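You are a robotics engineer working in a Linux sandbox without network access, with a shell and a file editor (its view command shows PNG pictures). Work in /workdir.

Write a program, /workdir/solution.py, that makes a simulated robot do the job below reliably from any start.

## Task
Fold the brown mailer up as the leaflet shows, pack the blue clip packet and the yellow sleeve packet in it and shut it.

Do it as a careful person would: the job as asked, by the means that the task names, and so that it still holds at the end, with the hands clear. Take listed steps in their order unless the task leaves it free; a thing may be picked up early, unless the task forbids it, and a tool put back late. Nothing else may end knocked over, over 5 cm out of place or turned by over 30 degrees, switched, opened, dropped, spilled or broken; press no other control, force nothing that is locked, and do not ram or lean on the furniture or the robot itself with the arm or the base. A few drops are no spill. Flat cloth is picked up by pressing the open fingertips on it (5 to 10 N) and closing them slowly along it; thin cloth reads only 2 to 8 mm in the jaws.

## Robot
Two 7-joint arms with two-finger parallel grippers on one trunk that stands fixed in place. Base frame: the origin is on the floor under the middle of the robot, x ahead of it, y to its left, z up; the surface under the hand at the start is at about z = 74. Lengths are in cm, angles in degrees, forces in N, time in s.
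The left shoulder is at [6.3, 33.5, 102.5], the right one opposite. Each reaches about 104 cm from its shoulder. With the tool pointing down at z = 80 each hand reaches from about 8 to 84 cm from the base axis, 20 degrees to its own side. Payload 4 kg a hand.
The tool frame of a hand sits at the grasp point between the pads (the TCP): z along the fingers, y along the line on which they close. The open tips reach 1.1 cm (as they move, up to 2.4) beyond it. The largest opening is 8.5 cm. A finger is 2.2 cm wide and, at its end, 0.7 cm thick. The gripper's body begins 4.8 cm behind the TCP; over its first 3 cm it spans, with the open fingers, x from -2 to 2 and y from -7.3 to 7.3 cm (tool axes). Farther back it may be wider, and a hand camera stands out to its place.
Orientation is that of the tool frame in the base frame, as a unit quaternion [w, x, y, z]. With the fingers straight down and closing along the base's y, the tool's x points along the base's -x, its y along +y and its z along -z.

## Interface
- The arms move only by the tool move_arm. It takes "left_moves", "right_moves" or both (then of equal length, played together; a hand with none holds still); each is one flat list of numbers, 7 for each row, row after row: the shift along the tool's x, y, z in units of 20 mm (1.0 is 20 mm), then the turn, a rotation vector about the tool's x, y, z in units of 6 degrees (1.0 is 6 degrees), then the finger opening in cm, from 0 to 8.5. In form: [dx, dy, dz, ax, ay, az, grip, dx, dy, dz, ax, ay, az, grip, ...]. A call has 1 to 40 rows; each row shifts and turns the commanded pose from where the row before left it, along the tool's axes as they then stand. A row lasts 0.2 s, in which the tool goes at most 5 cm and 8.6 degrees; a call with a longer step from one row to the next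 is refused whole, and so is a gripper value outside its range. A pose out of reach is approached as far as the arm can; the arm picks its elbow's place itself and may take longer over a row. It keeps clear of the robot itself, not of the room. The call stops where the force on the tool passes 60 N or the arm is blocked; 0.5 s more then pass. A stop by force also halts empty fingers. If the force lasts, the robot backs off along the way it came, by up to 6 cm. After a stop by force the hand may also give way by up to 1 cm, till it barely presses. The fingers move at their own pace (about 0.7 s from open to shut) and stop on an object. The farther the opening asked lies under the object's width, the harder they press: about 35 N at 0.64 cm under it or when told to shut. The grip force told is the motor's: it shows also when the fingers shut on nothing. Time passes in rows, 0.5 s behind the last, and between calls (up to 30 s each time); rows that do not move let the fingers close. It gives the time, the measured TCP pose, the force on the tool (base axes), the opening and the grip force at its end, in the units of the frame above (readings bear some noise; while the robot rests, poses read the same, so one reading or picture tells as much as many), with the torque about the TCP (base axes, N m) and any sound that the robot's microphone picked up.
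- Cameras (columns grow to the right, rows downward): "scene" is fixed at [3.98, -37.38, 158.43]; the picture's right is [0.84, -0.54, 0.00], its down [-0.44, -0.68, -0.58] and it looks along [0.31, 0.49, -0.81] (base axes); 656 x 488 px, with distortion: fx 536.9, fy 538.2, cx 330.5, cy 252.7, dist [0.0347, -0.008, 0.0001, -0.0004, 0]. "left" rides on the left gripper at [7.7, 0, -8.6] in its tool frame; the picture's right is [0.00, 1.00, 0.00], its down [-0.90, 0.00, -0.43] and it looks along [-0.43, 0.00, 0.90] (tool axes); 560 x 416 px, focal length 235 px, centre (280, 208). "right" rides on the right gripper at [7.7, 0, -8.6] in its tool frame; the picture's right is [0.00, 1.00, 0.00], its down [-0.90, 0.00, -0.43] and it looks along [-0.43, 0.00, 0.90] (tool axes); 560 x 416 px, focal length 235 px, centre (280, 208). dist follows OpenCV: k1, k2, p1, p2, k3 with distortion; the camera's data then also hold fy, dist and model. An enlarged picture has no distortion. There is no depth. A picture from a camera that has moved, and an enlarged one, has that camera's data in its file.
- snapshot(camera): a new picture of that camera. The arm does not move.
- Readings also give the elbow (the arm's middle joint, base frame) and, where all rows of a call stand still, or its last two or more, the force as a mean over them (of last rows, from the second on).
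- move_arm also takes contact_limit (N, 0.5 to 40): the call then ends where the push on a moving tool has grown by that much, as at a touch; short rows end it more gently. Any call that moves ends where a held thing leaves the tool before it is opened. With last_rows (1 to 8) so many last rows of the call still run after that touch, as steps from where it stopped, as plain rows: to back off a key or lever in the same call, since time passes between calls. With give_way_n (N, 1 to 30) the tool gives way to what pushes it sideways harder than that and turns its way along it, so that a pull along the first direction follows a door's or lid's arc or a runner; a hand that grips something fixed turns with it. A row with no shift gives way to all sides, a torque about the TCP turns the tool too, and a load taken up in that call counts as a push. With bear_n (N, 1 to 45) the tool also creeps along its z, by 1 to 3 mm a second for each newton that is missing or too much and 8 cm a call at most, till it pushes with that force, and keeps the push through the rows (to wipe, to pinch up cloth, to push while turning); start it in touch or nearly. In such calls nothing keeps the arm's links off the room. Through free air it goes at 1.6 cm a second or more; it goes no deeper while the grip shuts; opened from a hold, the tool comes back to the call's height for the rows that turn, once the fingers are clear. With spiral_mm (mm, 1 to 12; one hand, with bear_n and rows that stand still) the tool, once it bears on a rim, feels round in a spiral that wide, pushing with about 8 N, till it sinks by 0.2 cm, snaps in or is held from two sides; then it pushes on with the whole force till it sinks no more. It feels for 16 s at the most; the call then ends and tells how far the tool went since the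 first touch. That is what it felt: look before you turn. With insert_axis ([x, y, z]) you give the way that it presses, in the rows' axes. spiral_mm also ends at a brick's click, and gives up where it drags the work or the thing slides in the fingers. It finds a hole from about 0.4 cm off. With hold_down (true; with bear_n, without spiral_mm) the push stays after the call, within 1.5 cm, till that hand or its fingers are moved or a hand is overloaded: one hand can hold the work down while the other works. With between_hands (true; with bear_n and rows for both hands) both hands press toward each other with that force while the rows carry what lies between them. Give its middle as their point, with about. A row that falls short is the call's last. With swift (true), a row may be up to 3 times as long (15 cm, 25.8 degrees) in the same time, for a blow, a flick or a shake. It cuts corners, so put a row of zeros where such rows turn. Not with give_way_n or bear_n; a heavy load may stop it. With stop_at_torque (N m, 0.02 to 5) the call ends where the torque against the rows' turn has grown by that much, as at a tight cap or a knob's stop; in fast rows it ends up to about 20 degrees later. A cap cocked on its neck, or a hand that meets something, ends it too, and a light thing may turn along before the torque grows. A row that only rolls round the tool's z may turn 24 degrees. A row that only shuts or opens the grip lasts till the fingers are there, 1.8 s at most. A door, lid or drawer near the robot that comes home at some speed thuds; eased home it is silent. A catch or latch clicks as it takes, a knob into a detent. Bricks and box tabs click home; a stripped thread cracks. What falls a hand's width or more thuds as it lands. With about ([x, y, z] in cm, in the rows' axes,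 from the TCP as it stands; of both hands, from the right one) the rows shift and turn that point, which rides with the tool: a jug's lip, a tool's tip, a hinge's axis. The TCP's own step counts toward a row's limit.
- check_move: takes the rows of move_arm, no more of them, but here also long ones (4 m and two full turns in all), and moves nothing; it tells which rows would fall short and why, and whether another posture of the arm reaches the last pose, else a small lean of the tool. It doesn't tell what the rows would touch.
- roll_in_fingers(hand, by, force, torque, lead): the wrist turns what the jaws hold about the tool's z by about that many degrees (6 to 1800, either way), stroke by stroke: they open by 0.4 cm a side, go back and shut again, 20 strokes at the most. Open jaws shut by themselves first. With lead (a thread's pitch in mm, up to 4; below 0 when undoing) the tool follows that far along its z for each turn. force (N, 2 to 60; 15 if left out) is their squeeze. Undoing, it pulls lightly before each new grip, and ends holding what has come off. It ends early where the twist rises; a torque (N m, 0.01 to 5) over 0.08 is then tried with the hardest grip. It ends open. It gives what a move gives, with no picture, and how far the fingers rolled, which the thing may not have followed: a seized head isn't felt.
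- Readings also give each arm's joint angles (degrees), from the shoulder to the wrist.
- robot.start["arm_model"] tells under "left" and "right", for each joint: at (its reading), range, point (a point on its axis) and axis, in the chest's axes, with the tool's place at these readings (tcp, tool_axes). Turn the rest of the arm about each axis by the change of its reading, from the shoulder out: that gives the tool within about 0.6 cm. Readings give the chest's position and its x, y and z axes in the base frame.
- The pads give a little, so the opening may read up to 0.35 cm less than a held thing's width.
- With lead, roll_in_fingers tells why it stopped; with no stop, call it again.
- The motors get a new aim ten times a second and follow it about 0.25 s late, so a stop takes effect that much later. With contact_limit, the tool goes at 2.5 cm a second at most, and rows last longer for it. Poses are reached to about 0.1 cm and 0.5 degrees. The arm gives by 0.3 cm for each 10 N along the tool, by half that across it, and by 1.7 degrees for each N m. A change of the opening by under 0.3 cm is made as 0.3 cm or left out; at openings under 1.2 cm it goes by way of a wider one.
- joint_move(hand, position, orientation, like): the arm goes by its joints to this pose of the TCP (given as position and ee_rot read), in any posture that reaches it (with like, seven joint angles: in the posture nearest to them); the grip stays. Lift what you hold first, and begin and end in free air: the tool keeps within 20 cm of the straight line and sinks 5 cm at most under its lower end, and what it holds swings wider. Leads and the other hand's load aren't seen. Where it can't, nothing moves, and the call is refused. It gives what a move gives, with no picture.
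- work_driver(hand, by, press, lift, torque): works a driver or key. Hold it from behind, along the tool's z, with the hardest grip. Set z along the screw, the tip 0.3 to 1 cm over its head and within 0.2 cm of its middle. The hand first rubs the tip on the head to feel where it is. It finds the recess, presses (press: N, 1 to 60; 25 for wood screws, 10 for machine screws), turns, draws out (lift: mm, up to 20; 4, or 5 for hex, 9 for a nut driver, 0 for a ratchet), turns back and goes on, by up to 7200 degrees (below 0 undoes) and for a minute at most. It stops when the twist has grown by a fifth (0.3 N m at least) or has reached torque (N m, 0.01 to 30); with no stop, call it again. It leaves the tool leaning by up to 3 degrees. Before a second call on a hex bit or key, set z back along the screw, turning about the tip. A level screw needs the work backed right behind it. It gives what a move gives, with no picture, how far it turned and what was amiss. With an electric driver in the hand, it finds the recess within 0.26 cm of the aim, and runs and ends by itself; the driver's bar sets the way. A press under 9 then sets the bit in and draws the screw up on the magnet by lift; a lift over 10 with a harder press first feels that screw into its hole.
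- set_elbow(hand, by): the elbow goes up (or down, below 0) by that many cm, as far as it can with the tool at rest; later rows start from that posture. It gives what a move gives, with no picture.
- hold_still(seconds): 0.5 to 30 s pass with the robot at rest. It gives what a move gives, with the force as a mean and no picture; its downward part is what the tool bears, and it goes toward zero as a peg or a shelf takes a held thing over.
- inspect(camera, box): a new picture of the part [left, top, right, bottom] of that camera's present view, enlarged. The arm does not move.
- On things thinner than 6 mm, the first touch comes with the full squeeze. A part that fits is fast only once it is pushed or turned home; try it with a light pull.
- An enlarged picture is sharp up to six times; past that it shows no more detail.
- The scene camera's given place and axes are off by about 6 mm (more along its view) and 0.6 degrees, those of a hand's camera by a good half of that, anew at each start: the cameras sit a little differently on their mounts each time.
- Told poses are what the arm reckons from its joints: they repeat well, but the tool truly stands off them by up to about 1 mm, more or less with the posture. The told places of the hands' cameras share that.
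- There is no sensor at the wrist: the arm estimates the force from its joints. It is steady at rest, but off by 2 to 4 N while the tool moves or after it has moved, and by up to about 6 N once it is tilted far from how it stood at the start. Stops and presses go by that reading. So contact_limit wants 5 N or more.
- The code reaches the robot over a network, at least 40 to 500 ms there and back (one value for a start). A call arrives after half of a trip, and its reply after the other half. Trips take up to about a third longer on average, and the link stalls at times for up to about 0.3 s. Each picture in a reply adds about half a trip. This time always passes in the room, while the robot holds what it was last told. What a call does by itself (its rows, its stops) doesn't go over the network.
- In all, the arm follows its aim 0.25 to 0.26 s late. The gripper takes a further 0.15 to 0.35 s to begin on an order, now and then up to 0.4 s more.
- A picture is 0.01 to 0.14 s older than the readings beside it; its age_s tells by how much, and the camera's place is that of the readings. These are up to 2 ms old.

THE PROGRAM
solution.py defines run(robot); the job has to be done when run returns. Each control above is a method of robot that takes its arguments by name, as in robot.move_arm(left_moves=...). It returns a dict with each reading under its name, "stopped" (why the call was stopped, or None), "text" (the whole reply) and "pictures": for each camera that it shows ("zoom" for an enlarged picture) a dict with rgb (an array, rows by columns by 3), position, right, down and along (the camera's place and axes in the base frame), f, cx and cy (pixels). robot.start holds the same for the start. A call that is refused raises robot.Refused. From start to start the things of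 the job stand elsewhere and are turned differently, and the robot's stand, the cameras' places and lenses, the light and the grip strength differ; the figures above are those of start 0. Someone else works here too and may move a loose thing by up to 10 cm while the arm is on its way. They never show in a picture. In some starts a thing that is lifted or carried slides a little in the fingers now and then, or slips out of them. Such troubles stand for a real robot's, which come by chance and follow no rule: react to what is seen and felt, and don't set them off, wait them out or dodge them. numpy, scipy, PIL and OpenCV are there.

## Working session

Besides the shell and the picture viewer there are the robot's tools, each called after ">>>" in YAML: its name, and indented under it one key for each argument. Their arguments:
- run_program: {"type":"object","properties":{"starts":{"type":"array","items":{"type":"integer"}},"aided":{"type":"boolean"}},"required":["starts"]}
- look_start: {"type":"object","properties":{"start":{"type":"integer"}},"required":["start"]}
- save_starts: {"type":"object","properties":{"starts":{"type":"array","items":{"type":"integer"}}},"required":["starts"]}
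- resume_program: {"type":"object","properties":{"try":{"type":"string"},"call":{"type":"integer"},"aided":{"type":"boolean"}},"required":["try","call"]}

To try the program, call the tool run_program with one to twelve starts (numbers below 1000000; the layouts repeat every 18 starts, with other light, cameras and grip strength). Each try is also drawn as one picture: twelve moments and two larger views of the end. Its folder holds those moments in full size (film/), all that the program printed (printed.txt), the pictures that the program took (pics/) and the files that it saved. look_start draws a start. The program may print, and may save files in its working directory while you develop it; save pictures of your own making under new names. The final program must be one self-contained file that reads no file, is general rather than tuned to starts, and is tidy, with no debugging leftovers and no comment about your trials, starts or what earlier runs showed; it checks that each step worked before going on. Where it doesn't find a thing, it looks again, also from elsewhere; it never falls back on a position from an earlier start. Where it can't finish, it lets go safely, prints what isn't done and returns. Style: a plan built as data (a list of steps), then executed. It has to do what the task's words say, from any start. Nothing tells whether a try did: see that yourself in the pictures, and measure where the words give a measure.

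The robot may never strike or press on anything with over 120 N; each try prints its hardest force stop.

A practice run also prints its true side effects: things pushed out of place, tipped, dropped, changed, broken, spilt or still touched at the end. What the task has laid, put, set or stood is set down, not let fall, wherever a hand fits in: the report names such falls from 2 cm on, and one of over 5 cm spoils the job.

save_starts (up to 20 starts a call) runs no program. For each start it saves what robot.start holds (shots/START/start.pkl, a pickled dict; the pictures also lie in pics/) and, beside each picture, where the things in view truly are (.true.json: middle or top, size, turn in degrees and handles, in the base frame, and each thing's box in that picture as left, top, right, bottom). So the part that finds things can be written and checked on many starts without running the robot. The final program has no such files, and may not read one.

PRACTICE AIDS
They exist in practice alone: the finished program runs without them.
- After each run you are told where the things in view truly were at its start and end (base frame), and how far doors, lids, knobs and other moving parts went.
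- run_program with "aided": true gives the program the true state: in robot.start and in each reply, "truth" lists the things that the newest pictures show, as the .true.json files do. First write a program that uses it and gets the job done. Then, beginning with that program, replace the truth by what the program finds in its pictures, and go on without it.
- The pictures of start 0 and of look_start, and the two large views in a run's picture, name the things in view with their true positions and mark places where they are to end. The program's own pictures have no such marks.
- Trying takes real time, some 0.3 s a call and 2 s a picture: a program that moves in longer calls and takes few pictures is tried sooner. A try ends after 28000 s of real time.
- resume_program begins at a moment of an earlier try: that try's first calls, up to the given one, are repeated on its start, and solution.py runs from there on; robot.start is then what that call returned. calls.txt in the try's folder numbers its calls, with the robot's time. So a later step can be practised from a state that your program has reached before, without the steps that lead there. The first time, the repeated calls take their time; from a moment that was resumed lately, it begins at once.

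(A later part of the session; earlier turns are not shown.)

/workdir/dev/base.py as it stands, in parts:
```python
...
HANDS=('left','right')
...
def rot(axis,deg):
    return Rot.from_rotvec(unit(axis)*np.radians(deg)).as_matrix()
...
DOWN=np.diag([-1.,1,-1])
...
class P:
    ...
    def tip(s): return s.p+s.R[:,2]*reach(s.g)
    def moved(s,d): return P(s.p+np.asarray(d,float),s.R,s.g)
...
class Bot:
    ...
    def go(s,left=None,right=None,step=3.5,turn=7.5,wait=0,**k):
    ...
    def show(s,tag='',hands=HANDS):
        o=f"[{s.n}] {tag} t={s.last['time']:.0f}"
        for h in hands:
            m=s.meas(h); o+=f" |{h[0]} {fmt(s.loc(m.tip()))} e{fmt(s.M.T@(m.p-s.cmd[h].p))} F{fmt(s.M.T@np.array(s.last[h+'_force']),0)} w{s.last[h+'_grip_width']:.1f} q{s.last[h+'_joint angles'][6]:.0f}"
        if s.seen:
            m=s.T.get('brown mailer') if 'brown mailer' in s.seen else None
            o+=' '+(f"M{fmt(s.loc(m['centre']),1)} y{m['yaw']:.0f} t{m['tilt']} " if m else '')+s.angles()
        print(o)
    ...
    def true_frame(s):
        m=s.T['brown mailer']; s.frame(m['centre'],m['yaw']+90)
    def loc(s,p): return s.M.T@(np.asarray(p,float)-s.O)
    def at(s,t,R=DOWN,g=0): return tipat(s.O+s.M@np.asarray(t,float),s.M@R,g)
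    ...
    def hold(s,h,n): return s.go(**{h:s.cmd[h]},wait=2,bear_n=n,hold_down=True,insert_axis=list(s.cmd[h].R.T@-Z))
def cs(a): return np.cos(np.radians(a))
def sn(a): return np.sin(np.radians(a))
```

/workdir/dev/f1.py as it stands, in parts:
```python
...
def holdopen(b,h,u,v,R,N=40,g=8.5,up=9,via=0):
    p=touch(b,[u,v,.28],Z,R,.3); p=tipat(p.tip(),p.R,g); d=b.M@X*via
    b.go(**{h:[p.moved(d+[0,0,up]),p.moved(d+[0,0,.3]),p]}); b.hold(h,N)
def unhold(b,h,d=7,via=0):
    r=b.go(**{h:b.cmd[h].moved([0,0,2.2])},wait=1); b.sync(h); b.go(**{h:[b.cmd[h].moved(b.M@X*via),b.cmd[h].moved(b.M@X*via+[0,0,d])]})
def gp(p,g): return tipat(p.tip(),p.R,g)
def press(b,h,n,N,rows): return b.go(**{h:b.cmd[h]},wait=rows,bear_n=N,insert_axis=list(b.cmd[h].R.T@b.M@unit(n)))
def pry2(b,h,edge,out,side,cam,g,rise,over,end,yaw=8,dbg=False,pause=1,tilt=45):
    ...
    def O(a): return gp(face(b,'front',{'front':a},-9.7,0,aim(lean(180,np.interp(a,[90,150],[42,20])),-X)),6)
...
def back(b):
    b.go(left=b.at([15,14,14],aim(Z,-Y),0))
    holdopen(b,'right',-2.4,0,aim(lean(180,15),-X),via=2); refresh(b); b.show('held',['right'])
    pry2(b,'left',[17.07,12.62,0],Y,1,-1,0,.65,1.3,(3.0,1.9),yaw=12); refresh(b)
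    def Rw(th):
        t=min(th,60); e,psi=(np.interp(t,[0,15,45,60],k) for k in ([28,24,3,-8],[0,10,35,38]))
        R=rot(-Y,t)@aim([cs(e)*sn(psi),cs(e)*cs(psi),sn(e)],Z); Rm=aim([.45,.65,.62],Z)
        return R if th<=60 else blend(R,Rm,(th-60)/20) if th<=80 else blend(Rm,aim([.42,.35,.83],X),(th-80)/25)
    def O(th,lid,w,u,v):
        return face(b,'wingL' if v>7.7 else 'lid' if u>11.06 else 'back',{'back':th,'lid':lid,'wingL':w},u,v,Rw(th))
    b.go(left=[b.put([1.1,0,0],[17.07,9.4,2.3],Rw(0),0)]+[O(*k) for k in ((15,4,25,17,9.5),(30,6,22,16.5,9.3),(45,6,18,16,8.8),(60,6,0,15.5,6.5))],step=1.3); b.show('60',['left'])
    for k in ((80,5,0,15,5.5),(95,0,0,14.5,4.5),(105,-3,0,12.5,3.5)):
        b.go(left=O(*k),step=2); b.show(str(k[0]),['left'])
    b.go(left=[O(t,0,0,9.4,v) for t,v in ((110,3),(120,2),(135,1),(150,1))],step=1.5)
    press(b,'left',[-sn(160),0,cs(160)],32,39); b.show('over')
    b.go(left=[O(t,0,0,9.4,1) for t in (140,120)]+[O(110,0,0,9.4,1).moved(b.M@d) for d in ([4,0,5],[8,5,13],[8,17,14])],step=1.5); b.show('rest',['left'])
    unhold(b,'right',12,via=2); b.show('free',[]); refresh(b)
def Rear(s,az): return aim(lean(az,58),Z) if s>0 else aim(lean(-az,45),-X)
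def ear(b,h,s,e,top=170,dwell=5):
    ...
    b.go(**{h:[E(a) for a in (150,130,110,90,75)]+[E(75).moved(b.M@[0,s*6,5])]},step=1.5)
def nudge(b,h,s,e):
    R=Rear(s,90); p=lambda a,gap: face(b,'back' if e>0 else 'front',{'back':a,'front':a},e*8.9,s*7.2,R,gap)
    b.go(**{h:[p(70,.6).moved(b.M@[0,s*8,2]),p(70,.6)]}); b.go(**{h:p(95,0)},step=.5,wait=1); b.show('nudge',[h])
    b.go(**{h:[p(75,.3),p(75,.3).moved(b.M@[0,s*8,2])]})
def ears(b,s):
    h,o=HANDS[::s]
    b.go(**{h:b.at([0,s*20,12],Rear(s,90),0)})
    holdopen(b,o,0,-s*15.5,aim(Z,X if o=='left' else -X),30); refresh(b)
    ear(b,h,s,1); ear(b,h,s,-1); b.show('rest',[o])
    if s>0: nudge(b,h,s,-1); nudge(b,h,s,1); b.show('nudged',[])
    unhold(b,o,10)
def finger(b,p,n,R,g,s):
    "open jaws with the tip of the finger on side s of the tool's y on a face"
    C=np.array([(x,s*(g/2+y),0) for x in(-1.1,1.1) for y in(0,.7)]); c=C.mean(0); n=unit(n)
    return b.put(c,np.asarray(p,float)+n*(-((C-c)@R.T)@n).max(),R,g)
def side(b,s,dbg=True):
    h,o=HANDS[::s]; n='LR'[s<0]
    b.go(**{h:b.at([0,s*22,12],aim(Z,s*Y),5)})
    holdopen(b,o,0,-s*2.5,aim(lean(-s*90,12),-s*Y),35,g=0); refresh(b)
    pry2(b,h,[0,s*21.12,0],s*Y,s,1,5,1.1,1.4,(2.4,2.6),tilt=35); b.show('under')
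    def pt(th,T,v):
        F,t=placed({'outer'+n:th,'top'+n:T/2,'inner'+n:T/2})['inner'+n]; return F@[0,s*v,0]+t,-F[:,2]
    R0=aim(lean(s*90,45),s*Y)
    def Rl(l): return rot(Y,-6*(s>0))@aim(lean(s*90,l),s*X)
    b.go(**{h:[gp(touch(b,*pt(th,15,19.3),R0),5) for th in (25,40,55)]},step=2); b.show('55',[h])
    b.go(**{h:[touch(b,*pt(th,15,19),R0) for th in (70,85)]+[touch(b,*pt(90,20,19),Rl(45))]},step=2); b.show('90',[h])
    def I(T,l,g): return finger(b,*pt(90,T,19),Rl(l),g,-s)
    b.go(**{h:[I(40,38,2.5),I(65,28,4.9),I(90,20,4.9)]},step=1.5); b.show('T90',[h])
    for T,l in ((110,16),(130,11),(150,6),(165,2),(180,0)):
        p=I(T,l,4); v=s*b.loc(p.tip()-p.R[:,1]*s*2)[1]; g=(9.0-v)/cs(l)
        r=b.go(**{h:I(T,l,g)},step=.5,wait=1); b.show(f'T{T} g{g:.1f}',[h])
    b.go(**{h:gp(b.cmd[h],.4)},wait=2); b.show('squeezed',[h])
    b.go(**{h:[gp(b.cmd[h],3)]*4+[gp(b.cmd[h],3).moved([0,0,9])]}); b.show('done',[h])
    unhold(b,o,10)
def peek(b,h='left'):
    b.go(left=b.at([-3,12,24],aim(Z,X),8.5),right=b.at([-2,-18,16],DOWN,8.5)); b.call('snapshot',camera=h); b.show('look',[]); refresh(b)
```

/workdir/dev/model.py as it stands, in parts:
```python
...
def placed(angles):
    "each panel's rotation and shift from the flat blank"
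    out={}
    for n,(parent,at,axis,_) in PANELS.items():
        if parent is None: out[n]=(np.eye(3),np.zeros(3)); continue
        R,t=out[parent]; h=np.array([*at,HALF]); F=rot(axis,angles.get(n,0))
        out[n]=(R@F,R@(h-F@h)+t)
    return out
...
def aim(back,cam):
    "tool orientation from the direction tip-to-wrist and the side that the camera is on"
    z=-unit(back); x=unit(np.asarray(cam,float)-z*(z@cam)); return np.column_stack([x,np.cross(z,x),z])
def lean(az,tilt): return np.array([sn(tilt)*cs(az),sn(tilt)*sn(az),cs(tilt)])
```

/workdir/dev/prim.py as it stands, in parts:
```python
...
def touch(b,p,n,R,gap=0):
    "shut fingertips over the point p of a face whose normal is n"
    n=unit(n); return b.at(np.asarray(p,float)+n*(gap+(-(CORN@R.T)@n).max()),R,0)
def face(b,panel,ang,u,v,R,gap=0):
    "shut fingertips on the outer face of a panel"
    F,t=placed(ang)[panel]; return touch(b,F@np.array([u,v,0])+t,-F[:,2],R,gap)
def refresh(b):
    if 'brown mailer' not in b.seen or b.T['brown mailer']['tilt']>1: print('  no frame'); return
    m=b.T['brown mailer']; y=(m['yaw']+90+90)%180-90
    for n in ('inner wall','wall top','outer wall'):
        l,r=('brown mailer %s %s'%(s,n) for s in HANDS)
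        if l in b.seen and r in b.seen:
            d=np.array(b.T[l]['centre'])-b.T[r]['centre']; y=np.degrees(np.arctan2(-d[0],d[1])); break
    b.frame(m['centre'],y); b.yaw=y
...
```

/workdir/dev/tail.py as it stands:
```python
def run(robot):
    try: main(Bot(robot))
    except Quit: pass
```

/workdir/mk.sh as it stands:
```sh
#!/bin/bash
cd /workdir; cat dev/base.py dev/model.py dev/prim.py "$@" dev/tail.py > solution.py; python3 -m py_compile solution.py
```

```bash
cd /workdir; grep -h "over" runs/02[3-9]*/printed.txt runs/03*/printed.txt | cut -c1-230
```

```text
[7] over t=24 |l (3.07,-0.18,0.47) e(0.37,-0.20,-0.06) F(-3,-3,34) w8.7 |r (-1.16,0.04,2.31) e(-0.01,0.04,0.02) F(0,0,1) w6.1 M(0.5,0.0,0.1) y-91 t0 LOW=1 ROW=1
[26] over t=66 |l (1.22,4.50,2.67) e(-0.01,-0.00,0.01) F(1,-2,0) w0.0 |r (-1.62,0.25,0.30) e(0.17,0.10,-0.07) F(-2,-7,33) w8.7 M(0.3,-0.2,0.1) y-94 t0 LLW=2 LOW=1 ROW=1
over 1.2 rise 1.5 down -0.15 step 0.6
over 1.2 rise 0.9 down -0.15 step 0.6
over 0.7 rise 0.9 down -0.15 step 0.6
over 1.2 rise 0.9 down -0.4 step 0.6
over 1.8 rise 0.9 down -0.15 step 0.6
over 1.2 rise 0.9 down -0.15 step 0.15
[10] over t=24 |l (3.13,-0.15,0.52) e(0.40,-0.08,-0.03) F(-3,-1,40) w8.6 |r (-1.61,0.12,2.73) e(-0.48,0.12,0.46) F(-9,-1,9) w6.0 M(0.4,0.0,0.1) y-91 t0 FW=146 LFE=-24 RFE=-24
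[31] over t=71 |l (1.20,4.39,2.62) e(-0.01,-0.11,-0.05) F(1,-3,-1) w0.0 |r (-1.56,0.27,0.28) e(0.23,0.13,-0.08) F(-3,-7,39) w8.7 M(0.2,0.0,0.1) y-93 t0 FW=87 LFE=-13 LOW=1 RFE=-13
[11] over t=25 |l (3.18,-0.15,0.51) e(0.45,-0.11,-0.02) F(-0,-0,40) w8.6 |r (-1.56,0.17,2.85) e(-0.41,0.18,0.56) F(-8,-3,10) w6.0 M(0.5,-0.1,0.1) y-90 t0 BW=0 FW=144 LFE=-20 RFE=-20
[33] over t=72 |l (1.28,4.64,2.73) e(0.07,0.13,0.06) F(1,-3,2) w0.0 |r (-1.48,0.35,0.27) e(0.22,0.17,-0.10) F(-3,-6,38) w8.7 M(0.3,0.0,0.1) y-93 t0 BW=2 FW=87 LFE=-13 LLW=30 RFE=-13
[10] over t=74 |l (2.37,4.93,3.20) e(1.09,0.44,0.54) F(20,4,12) w0.0 |r (-1.92,0.31,0.26) e(-0.13,-0.06,-0.01) F(-5,-8,40) w8.7 M(0.3,-0.6,0.1) y-100 t0 BW=146 FW=83 LBE=-26 LFE=-13 LLW=23 lid=-69 RBE=-26 RFE=-13
[12] over t=33 |l (3.15,-0.09,0.61) e(0.24,-0.07,0.06) F(2,-2,4) w8.5 |r (-0.35,0.28,0.61) e(0.00,0.00,0.00) F(-6,-4,23) w6.1 M(0.6,0.0,0.1) y-89 t0 
[33] over t=78 |l (1.20,2.01,0.87) e(0.00,0.00,0.00) F(7,-2,30) w0.0 |r (-2.43,0.33,0.45) e(0.17,0.19,-0.06) F(-2,-8,38) w8.7 M(0.0,0.0,0.1) y-91 t0 BW=15 LLW=45 lid=-1
[12] over t=34 |l (3.44,-0.18,0.38) e(0.53,-0.13,-0.04) F(1,1,33) w8.6 q-40 |r (-0.90,0.25,1.56) e(0.00,0.00,0.00) F(-10,-5,22) w6.2 q78 M(0.6,-0.1,0.1) y-91 t0 FW=161 LFE=-78 RFE=-78
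[34] over t=80 |l (1.68,2.40,2.30) e(0.00,0.00,0.00) F(7,4,28) w0.0 q157 |r (-2.27,0.18,0.43) e(0.18,0.18,-0.06) F(-3,-6,38) w8.7 q83 M(0.0,0.0,0.1) y-93 t0 BW=153 FW=82 LBE=-47 LFE=-44 LLW=14 lid=-66 RBE=-51 RFE=-44
[12] over t=34 |l (3.42,-0.22,0.36) e(0.51,-0.18,-0.06) F(-1,-1,35) w8.7 q-40 |r (-0.85,0.17,1.61) e(0.00,0.00,0.00) F(-7,-6,17) w6.1 q77 M(0.6,0.0,0.1) y-91 t0 FW=160 LFE=-76 RFE=-76
[30] over t=80 |l (2.21,1.31,2.30) e(0.00,0.00,0.00) F(16,5,28) w0.0 q-6 |r (-0.55,0.17,0.50) e(-0.11,0.01,-0.01) F(-3,-8,39) w8.7 q81 M(0.0,0.0,0.1) y-93 t0 BW=147 FW=94 LBE=-29 LFE=-42 LLW=15 lid=-68 RBE=-29 RFE=-42 TF=3
```

```bash
cd /workdir; python3 - <<'E'
s=open('dev/f1.py').read()
i=s.index('def side('); j=s.index('def peek(')
new='''def holdears(b,h,s,N=35):
    R=aim(Z,-s*Y); p=b.at([0,s*8.2,7.0],R,5.2)
    b.go(**{h:[p.moved([0,0,6]),p]}); b.go(**{h:p.moved([0,0,-1.4])},step=.4); b.hold(h,N); b.show('ears held',[h])
def holdwall(b,h,s):
    R=aim(Z,-X if h=='right' else X); p=b.at([0,s*8.5,3.5],R,3.5)
    b.go(**{h:[p.moved([0,0,8]),p]}); b.go(**{h:gp(p,0)},wait=2); b.show('wall held',[h])
def roll(b,s):
    h,o=HANDS[::s]; n='LR'[s<0]
    def pt(th,T,v):
        a=min(90,T*.65); F,t=placed({'outer'+n:th,'top'+n:a,'inner'+n:T-a})['inner'+n]; return F@[0,s*v,0]+t,-F[:,2]
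    def Rl(l): return rot(Y,-6*(s>0))@aim(lean(s*90,l),s*X)
    R0=aim(lean(s*90,45),s*Y)
    b.go(**{h:[gp(touch(b,*pt(th,15,19.3),R0),5) for th in (25,40,55)]+[touch(b,*pt(th,15,19),R0) for th in (70,85)]+[touch(b,*pt(90,20,19),Rl(45))]},step=2); b.show('90',[h])
    def I(T,l,g): return finger(b,*pt(90,T,19),Rl(l),g,1)
    b.go(**{h:[I(40,38,2.5),I(65,28,4.9),I(90,20,4.9)]},step=1.5); b.show('T90',[h])
    for T,l in ((110,16),(130,11),(150,6),(165,2),(175,0)):
        p=I(T,l,4); v=s*b.loc(p.tip()+p.R[:,1]*2)[1]; g=(9.0-v)/cs(l)
        r=b.go(**{h:I(T,l,g)},step=.5,wait=1); b.show(f'T{T} g{g:.1f}',[h])
    b.go(**{h:gp(b.cmd[h],.4)},wait=2); b.show('squeezed',[h])
    b.go(**{h:[gp(b.cmd[h],3)]*4+[gp(b.cmd[h],3).moved([0,0,9])]}); b.show('done',[h])
def side(b,s):
    h,o=HANDS[::s]
    b.go(**{h:b.at([0,s*22,12],aim(Z,s*Y),5)})
    if s>0: holdears(b,o,-s)
    else: holdwall(b,o,-s)
    refresh(b)
    pry2(b,h,[0,s*21.12,0],s*Y,s,1,5,1.1,1.4,(2.4,2.6),tilt=35); b.show('under')
    roll(b,s)
    if s>0: unhold(b,o,10)
    else: b.go(**{o:[gp(b.cmd[o],3)]*3+[gp(b.cmd[o],3).moved([0,0,9])]})
'''
s=s[:i]+new+s[j:]
s=s.replace("    if s>0: nudge(b,h,s,-1); nudge(b,h,s,1); b.show('nudged',[])\n","")
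open('dev/f1.py','w').write(s)
E
cat > dev/m.py <<'E'
def main(b):
    b.true_frame(); refresh(b); b.cmd['left'].g=0; b.cmd['right'].g=8.5
    unhold(b,'right',10); side(b,1); peek(b)
E
./mk.sh dev/f1.py dev/m.py
```

```text
(no output)
```

>>> resume_program:
  try: "032_start10"
  call: 60
  aided: true

```text
start 10: the program ran to its end; ended at 218 s after 18 calls; force stops 1, the hardest at 64 N; side effects: mailer left inner is still touched; mailer right front ear is still touched; mailer right back ear is still touched; picture: runs/035_start10/film.png
truly, at the start (base frame, cm): brown mailer middle [39.0, 18.6, 74.1], turned -91.0 degrees; blue clip packet middle [45.9, -17.6, 76.2], turned -109.0 degrees; brown mailer inside top [39.4, 18.6, 74.3], turned -91.0 degrees; yellow sleeve packet middle [37.4, -14.7, 76.2], turned -109.0 degrees; brown mailer left lid wing middle [55.2, 28.3, 74.1], turned to 0.0 degrees (shut 90.0, open 0.0); brown mailer left back ear middle [47.1, 29.3, 74.1], turned to 0.0 degrees (shut 90.0, open 0.0); spares work board middle [40.7, -15.8, 74.7], turned -109.0 degrees; brown mailer left wall top middle [39.2, 33.7, 74.1], turned to -0.0 degrees (shut 90.0, open 0.0); brown mailer left inner wall middle [39.3, 36.9, 74.1], turned to -0.0 degrees (shut 90.0, open 0.0); brown mailer left outer wall middle [39.2, 30.4, 74.1], turned to -0.0 degrees (shut 90.0, open 0.0); brown mailer lid middle [55.1, 18.4, 74.1], turned to -0.0 degrees (shut 90.0, open 0.0); brown mailer back wall middle [47.2, 18.5, 74.1], turned to -0.0 degrees (shut 90.0, open 0.0); brown mailer tuck flap middle [62.7, 18.3, 74.1], turned to -0.0 degrees (shut 90.0, open 0.0); brown mailer left front ear middle [31.2, 29.5, 74.1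], turned to -0.0 degrees (shut 90.0, open 0.0); brown mailer right inner wall middle [38.8, 0.4, 74.1], turned to -0.0 degrees (shut 90.0, open 0.0); brown mailer right wall top middle [38.8, 3.6, 74.1], turned to -0.0 degrees (shut 90.0, open 0.0)
truly, at the end (base frame, cm): brown mailer middle [38.7, 17.8, 74.1], turned -92.0 degrees; blue clip packet middle [45.9, -17.6, 76.2], turned -109.0 degrees; brown mailer inside top [39.1, 17.8, 74.3], turned -92.0 degrees; yellow sleeve packet middle [37.4, -14.7, 76.2], turned -109.0 degrees; brown mailer left wall top middle [39.0, 26.4, 80.1], turned to 75.0 degrees (shut 90.0, open 0.0); brown mailer left inner wall middle [38.9, 23.2, 80.2], turned to 17.6 degrees (shut 90.0, open 0.0); brown mailer right back ear middle [41.5, 10.0, 77.0], turned to 110.5 degrees (shut 90.0, open 0.0); brown mailer right front ear middle [35.4, 10.4, 76.9], turned to 115.6 degrees (shut 90.0, open 0.0); brown mailer left outer wall middle [39.0, 26.7, 77.1], turned to 89.1 degrees (shut 90.0, open 0.0); brown mailer left back ear middle [41.9, 26.2, 77.0], turned to 90.5 degrees (shut 90.0, open 0.0); brown mailer left front ear middle [36.2, 26.1, 76.9], turned to 97.3 degrees (shut 90.0, open 0.0); brown mailer right outer wall middle [38.2, 6.0, 74.2], turned to 0.5 degrees (shut 90.0, open 0.0); brown mailer left lid wing middle [47.0, 27.3, 84.3], turned to 14.8 degrees (shut 90.0, open 0.0); brown mailer back wall middle [43.9, 17.6, 77.1], turned to 89.6 degrees (shut 90.0, open 0.0); brown mailer front wall middle [33.7, 18.0, 77.1], turned to 92.5 degrees (shut 90.0, open 0.0); brown mailer right lid wing middle [46.7, 7.6, 83.9], turned to -1.2 degrees (shut 90.0, open 0.0)
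truly, parts that move: brown mailer left lid wing turns from 90 (shut) to 0 (open) degrees: 0 at the start, 0 to 35.7 on the way, 14.8 at the end; brown mailer left back ear turns from 90 (shut) to 0 (open) degrees: 0 at the start, -29 to 154.1 on the way, 90.5 at the end; brown mailer left wall top turns from 90 (shut) to 0 (open) degrees: -0 at the start, -0 to 75 on the way, 75 at the end; brown mailer left inner wall turns from 90 (shut) to 0 (open) degrees: -0 at the start, -0.3 to 20.5 on the way, 17.6 at the end; brown mailer left outer wall turns from 90 (shut) to 0 (open) degrees: -0 at the start, -0 to 90.4 on the way, 89.1 at the end; brown mailer lid turns from 90 (shut) to 0 (open) degrees: -0 at the start, -68.1 to 7.3 on the way, -56.3 at the end; brown mailer back wall turns from 90 (shut) to 0 (open) degrees: -0 at the start, -0 to 147.4 on the way, 89.6 at the end; brown mailer tuck flap turns from 90 (shut) to 0 (open) degrees: -0 at the start, -0 to 2.7 on the way, 1.1 at the end
[6] ears held t=190 |r (-0.00,-8.02,4.40) e(0.00,0.00,0.00) F(-0,-0,10) w5.4 q37 M(0.0,0.0,0.1) y-93 t0 BW=89 FW=93 LLW=15 lid=-38 RBE=96 RFE=100 RLW=-1 ROW=1
[12] under t=202 |l (0.04,19.61,1.99) e(0.06,-0.01,0.01) F(0,-1,2) w5.0 q-37 |r (0.33,-8.09,3.50) e(0.28,-0.08,-0.93) F(-1,-5,20) w5.6 q36 M(0.1,-0.7,0.1) y-92 t0 BW=93 FW=93 LIW=7 LOW=12 LWT=8 lid=-56 RBE=106 RFE=110 RLW=-1 ROW=1
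[13] 90 t=208 |l (0.07,7.90,10.22) e(0.06,0.01,-0.03) F(0,-3,2) w0.0 q30 M(0.1,-0.7,0.1) y-92 t0 BW=93 FW=93 LBE=90 LFE=97 LIW=4 LLW=15 LOW=90 LWT=5 RBE=106 RFE=111 ROW=1
[14] T90 t=210 |l (0.14,7.32,5.89) e(0.03,0.02,0.07) F(0,-0,4) w4.9 q12 M(0.1,-0.7,0.1) y-92 t0 BW=93 FW=93 LBE=90 LFE=97 LIW=17 LLW=15 LOW=90 LWT=67 RBE=106 RFE=111 ROW=1
[15] T110 g4.2 t=212 |l (0.13,6.86,5.68) e(0.05,-0.11,0.85) F(-2,-2,22) w4.3 q8 M(0.1,-0.7,0.1) y-92 t0 BW=93 FW=93 LBE=90 LFE=97 LIW=20 LLW=15 LOW=90 LWT=72 RBE=106 RFE=111 ROW=1
[17] T130 g3.6 t=216 |l (0.21,6.54,5.75) e(0.19,-0.62,1.90) F(-4,-11,53) w4.1 q3 M(0.1,-0.7,0.1) y-92 t0 BW=93 FW=93 LBE=90 LFE=97 LIW=19 LLW=15 LOW=89 LWT=74 RBE=106 RFE=111 ROW=1
  STOP 18 stopped in row 1 (left hand): the force on the tool passed its limit at 64 N (the readings
[18] stop t=218 |l (0.35,6.67,5.96) e(0.00,0.00,0.00) F(-1,-1,7) w3.1 q4 |r (0.47,-7.85,3.79) e(0.42,0.16,-0.61) F(-0,-0,7) w5.4 q36 M(0.1,-0.9,0.1) y-92 t0 BW=90 FW=92 LBE=90 LFE=97 LIW=18 LLW=15 LOW=89 LWT=75 RBE=110 RFE=115 RLW=-1 ROW=0
```

View /workdir/runs/035_start10/film.png

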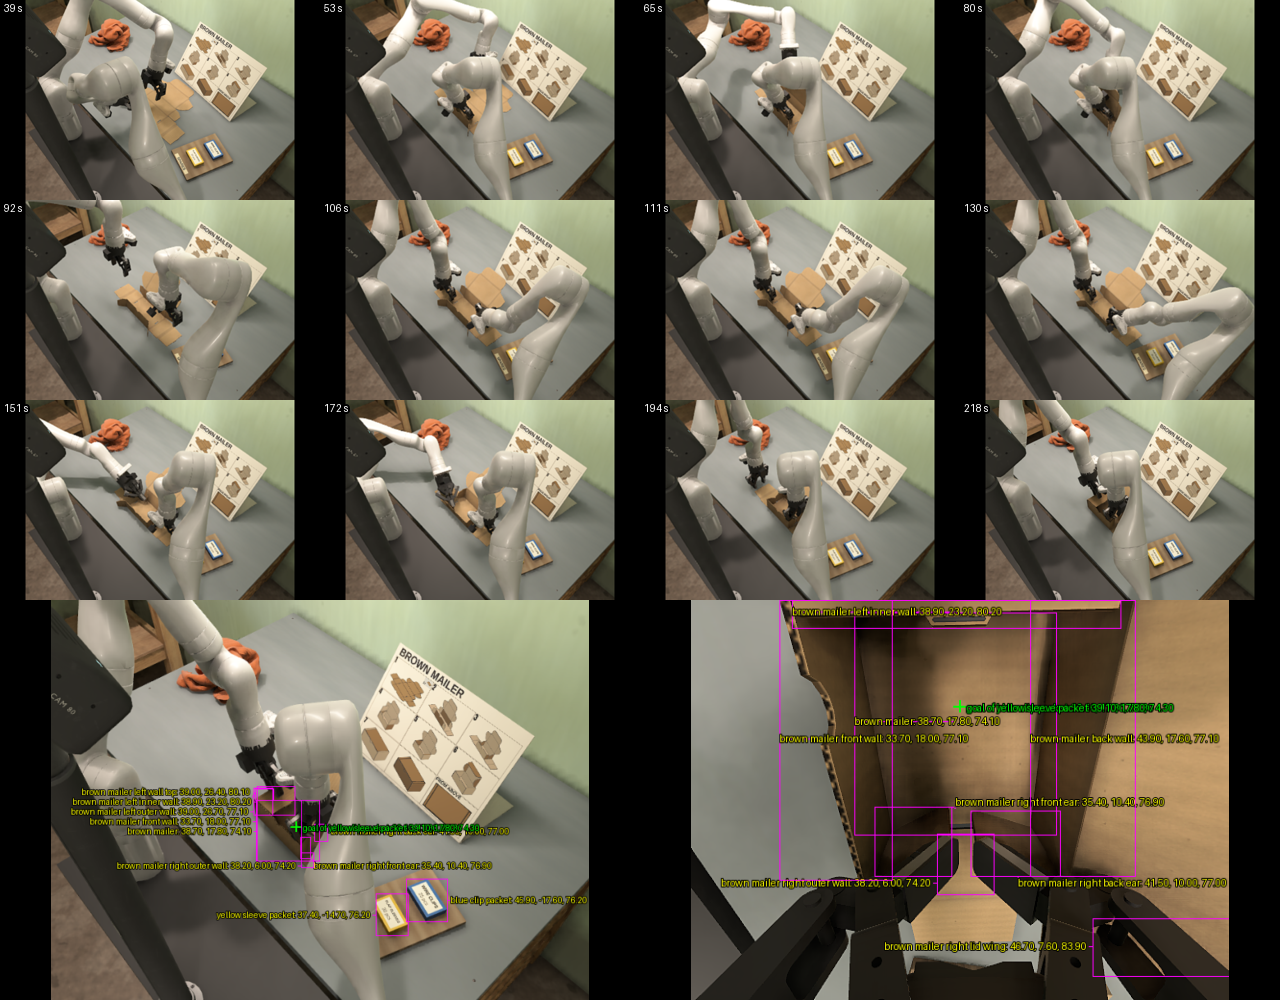

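```bash
cd /workdir
python3 - <<'E'
s=open('dev/f1.py').read()
i=s.index('def holdears('); j=s.index('def holdwall(')
s=s[:i]+s[j:]
s=s.replace("    if s>0: holdears(b,o,-s)\n","    if s>0: holdopen(b,o,0,-s*3.5,aim(lean(-s*90,8),Y),35,g=0)\n")
i=s.index("    press(b,'left',[-sn(160),0,cs(160)],32,39)"); j=s.index('def Rear(')
s=s[:i]+'''    b.show('148'); unhold(b,'right',14)
    b.go(right=b.at([0,-17,17],DOWN,8.5)); holdopen(b,'right',0,-17,DOWN,30); b.show('moved')
    press(b,'left',[-sn(160),0,cs(160)],24,39); b.show('over')
    b.go(left=[O(t,0,0,9.4,1) for t in (140,120)]+[O(110,0,0,9.4,1).moved(b.M@d) for d in ([4,0,5],[8,5,13],[8,17,14])],step=1.5); b.show('rest',['left'])
    unhold(b,'right',12); b.show('free',[]); refresh(b)
'''+s[j:]
s=s.replace("((110,3),(120,2),(135,1),(150,1))","((110,3),(120,2),(135,1),(148,1))")
s=s.replace("holdopen(b,'right',-2.4,0,aim(lean(180,15),-X),via=2)","holdopen(b,'right',-2.1,0,aim(lean(180,13),-X),35)")
i=s.index('def nudge('); j=s.index('def ears(')
s=s[:i]+'''def nudge(b,h,s,e):
    R=Rear(s,90); p=lambda a,gap: face(b,'back' if e>0 else 'front',{'back':a,'front':a},e*9.2,s*7.0,R,gap)
    b.go(**{h:[p(72,.5).moved(b.M@[0,s*8,1]),p(72,.5)]}); b.go(**{h:p(89,0)},step=.5,wait=1); b.show('nudge',[h])
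    b.go(**{h:[p(75,.3),p(75,.3).moved(b.M@[0,s*8,1])]})
'''+s[j:]
s=s.replace("b.show('rest',[o])\n","b.show('rest',[o])\n    if s>0: nudge(b,h,s,-1); nudge(b,h,s,1); b.show('nudged',[])\n")
i=s.index("    def pt(th,T,v):\n        a=min(90"); j=s.index("    b.go(**{h:gp(b.cmd[h],.4)},wait=2)")
s=s[:i]+'''    def pt(th,a,T,r):
        F,t=placed({'outer'+n:th,'top'+n:a,'inner'+n:T-a})['inner'+n]; return F@[0,s*(15.41+r),0]+t,-F[:,2]
    def Rl(l): return rot(Y,-6*(s>0))@aim(lean(s*90,l),s*X)
    R0=aim(lean(s*90,45),s*Y)
    b.go(**{h:[gp(touch(b,*pt(th,8,15,3.9),R0),5) for th in (25,40,55)]+[touch(b,*pt(th,8,15,3.9),R0) for th in (70,85)]+[touch(b,*pt(90,10,20,3.9),Rl(45))]},step=2); b.show('90',[h])
    def I(a,T,r,l,g=None):
        p,nn=pt(90,a,T,r)
        return finger(b,p,nn,Rl(l),g or (9.0-s*p[1])/cs(l),1)
    b.go(**{h:[I(24,40,3.9,38,2.5),I(40,65,3.9,28,5.2),I(55,90,3.9,20,5.2)]},step=1.5); b.show('T90',[h])
    for k in ((65,110,3.7,16),(80,118,2.2,16),(94,122,1.0,16),(92,140,1.8,12),(90,155,2.7,6),(90,168,3.3,2),(90,176,3.5,0)):
        b.go(**{h:I(*k)},step=.5,wait=1); b.show(f'{k}',[h])
'''+s[j:]
open('dev/f1.py','w').write(s)
E
cat > dev/m.py <<'E'
def main(b):
    b.true_frame(); refresh(b); b.cmd['left'].g=8.5; b.cmd['right'].g=6
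    back(b); peek(b); ears(b,-1); ears(b,1); peek(b); side(b,1); peek(b)
E
./mk.sh dev/f1.py dev/m.py
```

```text
(no output)
```

>>> resume_program:
  try: "032_start10"
  call: 15
  aided: true

```text
start 10: the program ran to its end; ended at 109 s after 28 calls; force stops 0; side effects: none; picture: runs/036_start10/film.png
truly, at the start (base frame, cm): brown mailer middle [39.0, 18.6, 74.1], turned -91.0 degrees; blue clip packet middle [45.9, -17.6, 76.2], turned -109.0 degrees; brown mailer inside top [39.4, 18.6, 74.3], turned -91.0 degrees; yellow sleeve packet middle [37.4, -14.7, 76.2], turned -109.0 degrees; brown mailer left lid wing middle [55.2, 28.3, 74.1], turned to 0.0 degrees (shut 90.0, open 0.0); brown mailer left back ear middle [47.1, 29.3, 74.1], turned to 0.0 degrees (shut 90.0, open 0.0); spares work board middle [40.7, -15.8, 74.7], turned -109.0 degrees; brown mailer left wall top middle [39.2, 33.7, 74.1], turned to -0.0 degrees (shut 90.0, open 0.0); brown mailer left inner wall middle [39.3, 36.9, 74.1], turned to -0.0 degrees (shut 90.0, open 0.0); brown mailer left outer wall middle [39.2, 30.4, 74.1], turned to -0.0 degrees (shut 90.0, open 0.0); brown mailer lid middle [55.1, 18.4, 74.1], turned to -0.0 degrees (shut 90.0, open 0.0); brown mailer back wall middle [47.2, 18.5, 74.1], turned to -0.0 degrees (shut 90.0, open 0.0); brown mailer tuck flap middle [62.7, 18.3, 74.1], turned to -0.0 degrees (shut 90.0, open 0.0); brown mailer left front ear middle [31.2, 29.5, 74.1], turned to -0.0 degrees (shut 90.0, open 0.0); brown mailer right inner wall middle [38.8, 0.4, 74.1], turned to -0.0 degrees (shut 90.0, open 0.0); brown mailer right wall top middle [38.8, 3.6, 74.1], turned to -0.0 degrees (shut 90.0, open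 0.0)
truly, at the end (base frame, cm): brown mailer middle [28.9, 15.9, 74.2], turned -67.0 degrees; blue clip packet middle [45.9, -17.6, 76.2], turned -109.0 degrees; brown mailer inside top [29.3, 16.1, 74.3], turned -67.0 degrees; yellow sleeve packet middle [37.4, -14.7, 76.2], turned -109.0 degrees; brown mailer left front ear middle [19.0, 22.8, 77.0], turned to -40.6 degrees (shut 90.0, open 0.0); brown mailer left wall top middle [22.9, 29.8, 74.2], turned to -0.0 degrees (shut 90.0, open 0.0); brown mailer left outer wall middle [24.2, 26.8, 74.2], turned to 0.0 degrees (shut 90.0, open 0.0); brown mailer right inner wall middle [36.1, -0.8, 74.2], turned to -0.2 degrees (shut 90.0, open 0.0); brown mailer left inner wall middle [21.7, 32.7, 74.2], turned to -0.0 degrees (shut 90.0, open 0.0); brown mailer left back ear middle [30.9, 28.5, 76.5], turned to 0.1 degrees (shut 90.0, open 0.0); brown mailer left lid wing middle [36.0, 29.7, 82.7], turned to 10.0 degrees (shut 90.0, open 0.0); brown mailer right wall top middle [34.9, 2.1, 74.2], turned to 0.2 degrees (shut 90.0, open 0.0); brown mailer right outer wall middle [33.6, 5.1, 74.2], turned to -0.0 degrees (shut 90.0, open 0.0); brown mailer right front ear middle [27.1, 4.0, 77.0], turned to -39.0 degrees (shut 90.0, open 0.0); brown mailer right back ear middle [39.4, 8.8, 76.4], turned to -1.5 degrees (shut 90.0, open 0.0); spares work board middle [40.7, -15.8, 74.7], turned -109.0 degrees
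truly, parts that move: brown mailer left lid wing turns from 90 (shut) to 0 (open) degrees: 0 at the start, 0 to 24.9 on the way, 10 at the end; brown mailer left back ear turns from 90 (shut) to 0 (open) degrees: 0 at the start, 0 to 0.1 on the way, 0.1 at the end; brown mailer left wall top turns from 90 (shut) to 0 (open) degrees: -0 at the start, -0 to -0 on the way, -0 at the end; brown mailer left inner wall turns from 90 (shut) to 0 (open) degrees: -0 at the start, -0 to -0 on the way, -0 at the end; brown mailer left outer wall turns from 90 (shut) to 0 (open) degrees: -0 at the start, -0 to 0.9 on the way, 0 at the end; brown mailer lid turns from 90 (shut) to 0 (open) degrees: -0 at the start, -34.5 to 6.8 on the way, -11.9 at the end; brown mailer back wall turns from 90 (shut) to 0 (open) degrees: -0 at the start, -0 to 117.2 on the way, 55.2 at the end; brown mailer tuck flap turns from 90 (shut) to 0 (open) degrees: -0 at the start, -0 to 0.8 on the way, 0.8 at the end
[3] held t=46 |r (-1.45,0.17,0.85) e(0.00,0.00,0.00) F(4,-4,26) w8.7 q87 M(0.0,0.0,0.2) y-91 t0 FW=99 LFE=-42 RFE=-42
[10] 60 t=62 |l (11.12,6.48,8.75) e(0.04,-0.03,-0.03) F(3,-1,1) w0.0 q148 M(-0.2,-0.0,0.1) y-94 t0 BW=58 FW=114 LFE=-42 LLW=10 lid=7 RFE=-42 ROW=1
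[11] 80 t=65 |l (7.70,5.49,9.76) e(-0.01,-0.00,-0.02) F(3,-2,0) w0.0 q103 M(-0.3,0.1,0.1) y-93 t0 BW=77 FW=114 LFE=-42 LLW=11 lid=6 RFE=-42 ROW=1
[12] 95 t=68 |l (5.72,4.51,9.59) e(0.06,0.01,0.03) F(3,-3,1) w0.0 q38 M(-0.3,0.1,0.1) y-93 t0 BW=89 FW=114 LFE=-42 LLW=10 lid=6 RFE=-42 ROW=1 TF=1
[13] 105 t=70 |l (4.63,3.58,7.55) e(0.23,0.08,0.08) F(4,-1,1) w0.0 q-5 M(-0.3,0.1,0.1) y-93 t0 BW=99 FW=114 LFE=-42 LLW=10 lid=1 RFE=-42 ROW=1 TF=1
[14] 148 t=72 |l (3.43,1.57,3.80) e(1.55,0.57,0.97) F(23,7,18) w0.0 q-6 |r (-0.64,0.44,0.39) e(-0.37,0.16,-0.46) F(-1,-7,36) w8.7 q86 M(-0.7,0.0,0.1) y-93 t0 BW=117 FW=114 LFE=-42 LLW=10 lid=-34 RFE=-42 ROW=1 TF=1
[20] moved t=82 |l (2.51,1.27,3.43) e(0.65,0.26,0.59) F(1,-3,-1) w0.0 q-6 |r (0.21,-16.97,0.23) e(0.00,0.00,0.00) F(-4,-6,26) w8.6 q98 M(-9.3,-3.3,0.2) y-67 t0 BW=67 LLW=10 lid=-10 RBE=-3 RFE=-39 TF=1
[21] over t=91 |l (1.47,1.28,0.50) e(0.00,0.00,0.00) F(3,-2,26) w0.0 q-5 |r (0.22,-16.93,0.22) e(0.01,0.04,-0.01) F(-4,-6,30) w8.6 q98 M(-9.3,-3.3,0.2) y-67 t0 BW=65 LLW=10 lid=-11 RBE=-3 RFE=-39 TF=1
[22] rest t=97 |l (12.52,17.93,17.43) e(-0.13,-0.09,-1.05) F(1,-4,-0) w0.0 q6 M(-9.3,-3.3,0.2) y-67 t0 BW=55 FW=94 LLW=10 lid=-12 RBE=-2 RFE=-39 TF=1
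[24] free t=100 M(-9.3,-3.3,0.2) y-67 t0 BW=55 FW=94 LLW=10 lid=-12 RBE=-2 RFE=-39 TF=1
[26] look t=104 M(0.0,0.0,0.2) y-67 t0 FW=94 LFE=-41 LLW=10 RBE=-2 RFE=-39
  NOTE 28 left hand out of reach, approached as far as the arm can: row 4 (row 4: joint 4 at its end (1 is at the shoulder); short by 0.9 cm and 0.0 degrees)
[28] SHORT t=109 |l (-0.85,14.61,12.58) e(-0.85,-0.90,12.00) F(-1,-0,1) w8.5 q-39 |r (-0.04,-19.95,11.95) e(-0.04,0.05,-0.06) F(0,0,1) w0.0 q160 M(0.0,0.0,0.2) y-67 t0 LFE=-41 LLW=10 RBE=-2 RFE=-39
{'left': [-55.6, 1.7, -68.6, 145.0, 3.3, 35.0, -38.7]}
```

```bash
cd /workdir; cat > dev/m.py <<'E'
def main(b):
    b.true_frame(); refresh(b); b.cmd['left'].g=5; b.cmd['right'].g=0
    roll(b,1); unhold(b,'right',10); peek(b)
E
./mk.sh dev/f1.py dev/m.py
```

```text
(no output)
```

>>> resume_program:
  try: "032_start10"
  call: 80
  aided: true

```text
start 10: the program ran to its end; ended at 249 s after 15 calls; force stops 0; side effects: none; picture: runs/037_start10/film.png
truly, at the start (base frame, cm): brown mailer middle [39.0, 18.6, 74.1], turned -91.0 degrees; blue clip packet middle [45.9, -17.6, 76.2], turned -109.0 degrees; brown mailer inside top [39.4, 18.6, 74.3], turned -91.0 degrees; yellow sleeve packet middle [37.4, -14.7, 76.2], turned -109.0 degrees; brown mailer left lid wing middle [55.2, 28.3, 74.1], turned to 0.0 degrees (shut 90.0, open 0.0); brown mailer left back ear middle [47.1, 29.3, 74.1], turned to 0.0 degrees (shut 90.0, open 0.0); spares work board middle [40.7, -15.8, 74.7], turned -109.0 degrees; brown mailer left wall top middle [39.2, 33.7, 74.1], turned to -0.0 degrees (shut 90.0, open 0.0); brown mailer left inner wall middle [39.3, 36.9, 74.1], turned to -0.0 degrees (shut 90.0, open 0.0); brown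 mailer left outer wall middle [39.2, 30.4, 74.1], turned to -0.0 degrees (shut 90.0, open 0.0); brown mailer lid middle [55.1, 18.4, 74.1], turned to -0.0 degrees (shut 90.0, open 0.0); brown mailer back wall middle [47.2, 18.5, 74.1], turned to -0.0 degrees (shut 90.0, open 0.0); brown mailer tuck flap middle [62.7, 18.3, 74.1], turned to -0.0 degrees (shut 90.0, open 0.0); brown mailer left front ear middle [31.2, 29.5, 74.1], turned to -0.0 degrees (shut 90.0, open 0.0); brown mailer right inner wall middle [38.8, 0.4, 74.1], turned to -0.0 degrees (shut 90.0, open 0.0); brown mailer right wall top middle [38.8, 3.6, 74.1], turned to -0.0 degrees (shut 90.0, open 0.0)
truly, at the end (base frame, cm): brown mailer middle [38.7, 18.5, 74.1], turned -93.0 degrees; blue clip packet middle [45.9, -17.6, 76.2], turned -109.0 degrees; brown mailer inside top [39.1, 18.4, 74.3], turned -93.0 degrees; yellow sleeve packet middle [37.4, -14.7, 76.2], turned -109.0 degrees; brown mailer right lid wing middle [48.0, 8.1, 83.4], turned to -1.2 degrees (shut 90.0, open 0.0); brown mailer right inner wall middle [37.7, 0.2, 74.2], turned to 0.0 degrees (shut 90.0, open 0.0); brown mailer right front ear middle [35.4, 10.4, 76.9], turned to 97.2 degrees (shut 90.0, open 0.0); brown mailer right wall top middle [37.9, 3.4, 74.2], turned to -0.0 degrees (shut 90.0, open 0.0); brown mailer right back ear middle [41.6, 9.9, 77.3], turned to 92.3 degrees (shut 90.0, open 0.0); brown mailer right outer wall middle [38.1, 6.7, 74.2], turned to 0.1 degrees (shut 90.0, open 0.0); brown mailer left inner wall middle [39.3, 28.4, 80.7], turned to 61.2 degrees (shut 90.0, open 0.0); brown mailer left lid wing middle [48.7, 27.7, 83.8], turned to 14.8 degrees (shut 90.0, open 0.0); brown mailer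 left wall top middle [39.4, 31.0, 79.1], turned to 40.8 degrees (shut 90.0, open 0.0); brown mailer left front ear middle [36.4, 27.1, 76.9], turned to 89.8 degrees (shut 90.0, open 0.0); brown mailer left outer wall middle [39.3, 29.1, 76.5], turned to 51.3 degrees (shut 90.0, open 0.0); brown mailer lid middle [48.5, 17.9, 83.4], turned to -37.4 degrees (shut 90.0, open 0.0)
truly, parts that move: brown mailer left lid wing turns from 90 (shut) to 0 (open) degrees: 0 at the start, 0 to 14.9 on the way, 14.8 at the end; brown mailer left back ear turns from 90 (shut) to 0 (open) degrees: 0 at the start, 0 to 133.6 on the way, 87.7 at the end; brown mailer left wall top turns from 90 (shut) to 0 (open) degrees: -0 at the start, -0 to 76.5 on the way, 40.8 at the end; brown mailer left inner wall turns from 90 (shut) to 0 (open) degrees: -0 at the start, -0.1 to 111.5 on the way, 61.2 at the end; brown mailer left outer wall turns from 90 (shut) to 0 (open) degrees: -0 at the start, -0 to 90.6 on the way, 51.3 at the end; brown mailer lid turns from 90 (shut) to 0 (open) degrees: -0 at the start, -37.5 to -0 on the way, -37.4 at the end; brown mailer back wall turns from 90 (shut) to 0 (open) degrees: -0 at the start, -0 to 80.7 on the way, 80.7 at the end; brown mailer tuck flap turns from 90 (shut) to 0 (open) degrees: -0 at the start, -0 to -0 on the way, -0 at the end
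[1] 90 t=223 |l (-0.07,7.79,10.59) e(-0.08,-0.04,0.05) F(1,-1,2) w0.0 q-14 M(0.0,0.0,0.1) y-93 t0 BW=78 FW=93 LBE=91 LFE=97 LIW=8 LLW=15 LOW=91 LWT=9 lid=-38 RBE=92 RFE=97
[2] T90 t=224 |l (0.07,7.06,5.87) e(-0.04,-0.09,0.06) F(-0,-1,3) w5.2 q-40 M(0.0,0.0,0.1) y-93 t0 BW=78 FW=93 LBE=92 LFE=97 LIW=32 LLW=15 LOW=91 LWT=55 lid=-38 RBE=92 RFE=97
[3] (65, 110, 3.7, 16) t=226 |l (-0.00,6.95,4.83) e(-0.09,-0.13,0.04) F(-0,-3,2) w4.5 q-45 M(0.0,0.0,0.1) y-93 t0 BW=79 FW=91 LBE=91 LFE=97 LIW=31 LLW=15 LOW=88 LWT=75 lid=-38 RBE=92 RFE=97
[4] (80, 118, 2.2, 16) t=228 |l (-0.02,7.63,5.08) e(-0.08,-0.12,0.02) F(-1,-3,2) w3.0 q-43 M(0.0,0.0,0.1) y-93 t0 BW=79 FW=91 LBE=93 LFE=97 LIW=37 LLW=15 LOW=88 LWT=76 lid=-38 RBE=92 RFE=97
[5] (94, 122, 1.0, 16) t=229 |l (-0.03,8.13,5.59) e(-0.07,-0.14,0.04) F(1,-3,2) w1.9 q-42 M(0.0,0.0,0.1) y-93 t0 BW=79 FW=91 LBE=92 LFE=97 LIW=54 LLW=15 LOW=89 LWT=66 lid=-38 RBE=92 RFE=97
[6] (92, 140, 1.8, 12) t=231 |l (-0.03,7.93,4.75) e(-0.06,-0.07,0.06) F(2,-4,4) w2.2 q-48 M(-0.0,0.1,0.1) y-93 t0 BW=79 FW=91 LBE=94 LFE=97 LIW=62 LLW=15 LOW=90 LWT=73 lid=-38 RBE=92 RFE=97
[7] (90, 155, 2.7, 6) t=233 |l (-0.08,7.90,3.77) e(-0.10,-0.05,0.09) F(2,-3,5) w2.2 q-57 M(-0.0,0.1,0.1) y-93 t0 BW=80 FW=91 LBE=94 LFE=97 LIW=78 LLW=15 LOW=90 LWT=73 lid=-38 RBE=92 RFE=97
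[8] (90, 168, 3.3, 2) t=234 |l (-0.10,8.26,2.94) e(-0.11,0.09,0.05) F(0,1,5) w1.6 q-66 M(-0.0,0.1,0.1) y-93 t0 BW=80 FW=91 LBE=91 LFE=93 LIW=96 LLW=15 LOW=90 LWT=72 lid=-37 RBE=92 RFE=97
[9] (90, 176, 3.5, 0) t=235 |l (-0.03,8.41,2.75) e(-0.04,0.02,0.16) F(-1,1,9) w1.3 q-68 M(-0.0,0.1,0.1) y-93 t0 BW=80 FW=91 LBE=90 LFE=91 LIW=103 LLW=15 LOW=90 LWT=71 lid=-37 RBE=92 RFE=97
[10] squeezed t=238 |l (-0.07,8.56,2.74) e(-0.08,0.16,0.15) F(1,4,8) w0.9 q-68 M(-0.0,0.1,0.1) y-93 t0 BW=80 FW=91 LBE=90 LFE=90 LIW=112 LLW=15 LOW=90 LWT=68 lid=-37 RBE=92 RFE=97
[11] done t=242 |l (-0.03,8.42,11.60) e(-0.03,0.04,0.01) F(0,-2,1) w3.0 q-47 M(-0.0,0.1,0.1) y-93 t0 BW=81 FW=91 LBE=88 LFE=90 LIW=61 LLW=15 LOW=51 LWT=41 lid=-37 RBE=92 RFE=97
[15] look t=249 M(-0.0,0.1,0.1) y-93 t0 LFE=90 LIW=61 LLW=15 LOW=51 LWT=41 lid=-37 RBE=92 RFE=97 RLW=-1
```

```bash
cd /workdir; python3 - <<'E'
s=open('dev/f1.py').read()
s=s.replace("holdopen(b,'right',-2.1,0,aim(lean(180,13),-X),35)","holdopen(b,'right',-.8,0,aim(lean(180,5),-X),35)")
i=s.index("    for k in ((80,5,0,15,5.5)"); j=s.index('def Rear(')
s=s[:i]+'''    b.go(left=[O(*k) for k in ((80,5,0,15,5.5),(95,0,0,14.5,4.5),(102,-3,0,12.5,3.5))],step=2); b.show('102',['left'])
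    b.go(left=[O(t,0,0,9.4,v) for t,v in ((108,3),(118,3),(127,3))],step=1.5,wait=2); b.show('127',['left'])
    def S(t,v,R,gap=0): return face(b,'back',{'back':t},9.0,v,R,gap)
    Rs=Rear(1,90); Rm=aim([.35,.6,.7],Z)
    b.go(left=[S(115,4,Rm),S(100,6,Rs),S(85,6.5,Rs),S(66,6.5,Rs)],step=1.5); b.show('let up',['left'])
    unhold(b,'right',14)
    b.go(right=b.at([0,-17,17],DOWN,8.5)); holdopen(b,'right',0,-17,DOWN,30); b.show('moved')
    b.go(left=[S(85,6.5,Rs),S(100,6,Rs),S(115,4,Rm)]+[O(t,0,0,9.4,v) for t,v in ((127,2),(140,1),(150,1))],step=1.5); b.show('150',['left'])
    press(b,'left',[-sn(160),0,cs(160)],24,39); b.show('over')
    b.go(left=[O(t,0,0,9.4,v) for t,v in ((140,1),(127,2))]+[S(115,4,Rm),S(100,6,Rs),S(80,6.5,Rs),S(80,6.5,Rs).moved(b.M@[0,10,2])],step=1.5); b.show('rest',['left'])
    unhold(b,'right',12); b.show('free',[]); refresh(b)
'''+s[j:]
open('dev/f1.py','w').write(s)
E
cat > dev/m.py <<'E'
def main(b):
    b.true_frame(); refresh(b); b.cmd['left'].g=8.5; b.cmd['right'].g=6
    back(b); peek(b); ears(b,-1); ears(b,1); peek(b); side(b,1); peek(b)
E
./mk.sh dev/f1.py dev/m.py
```

```text
(no output)
```

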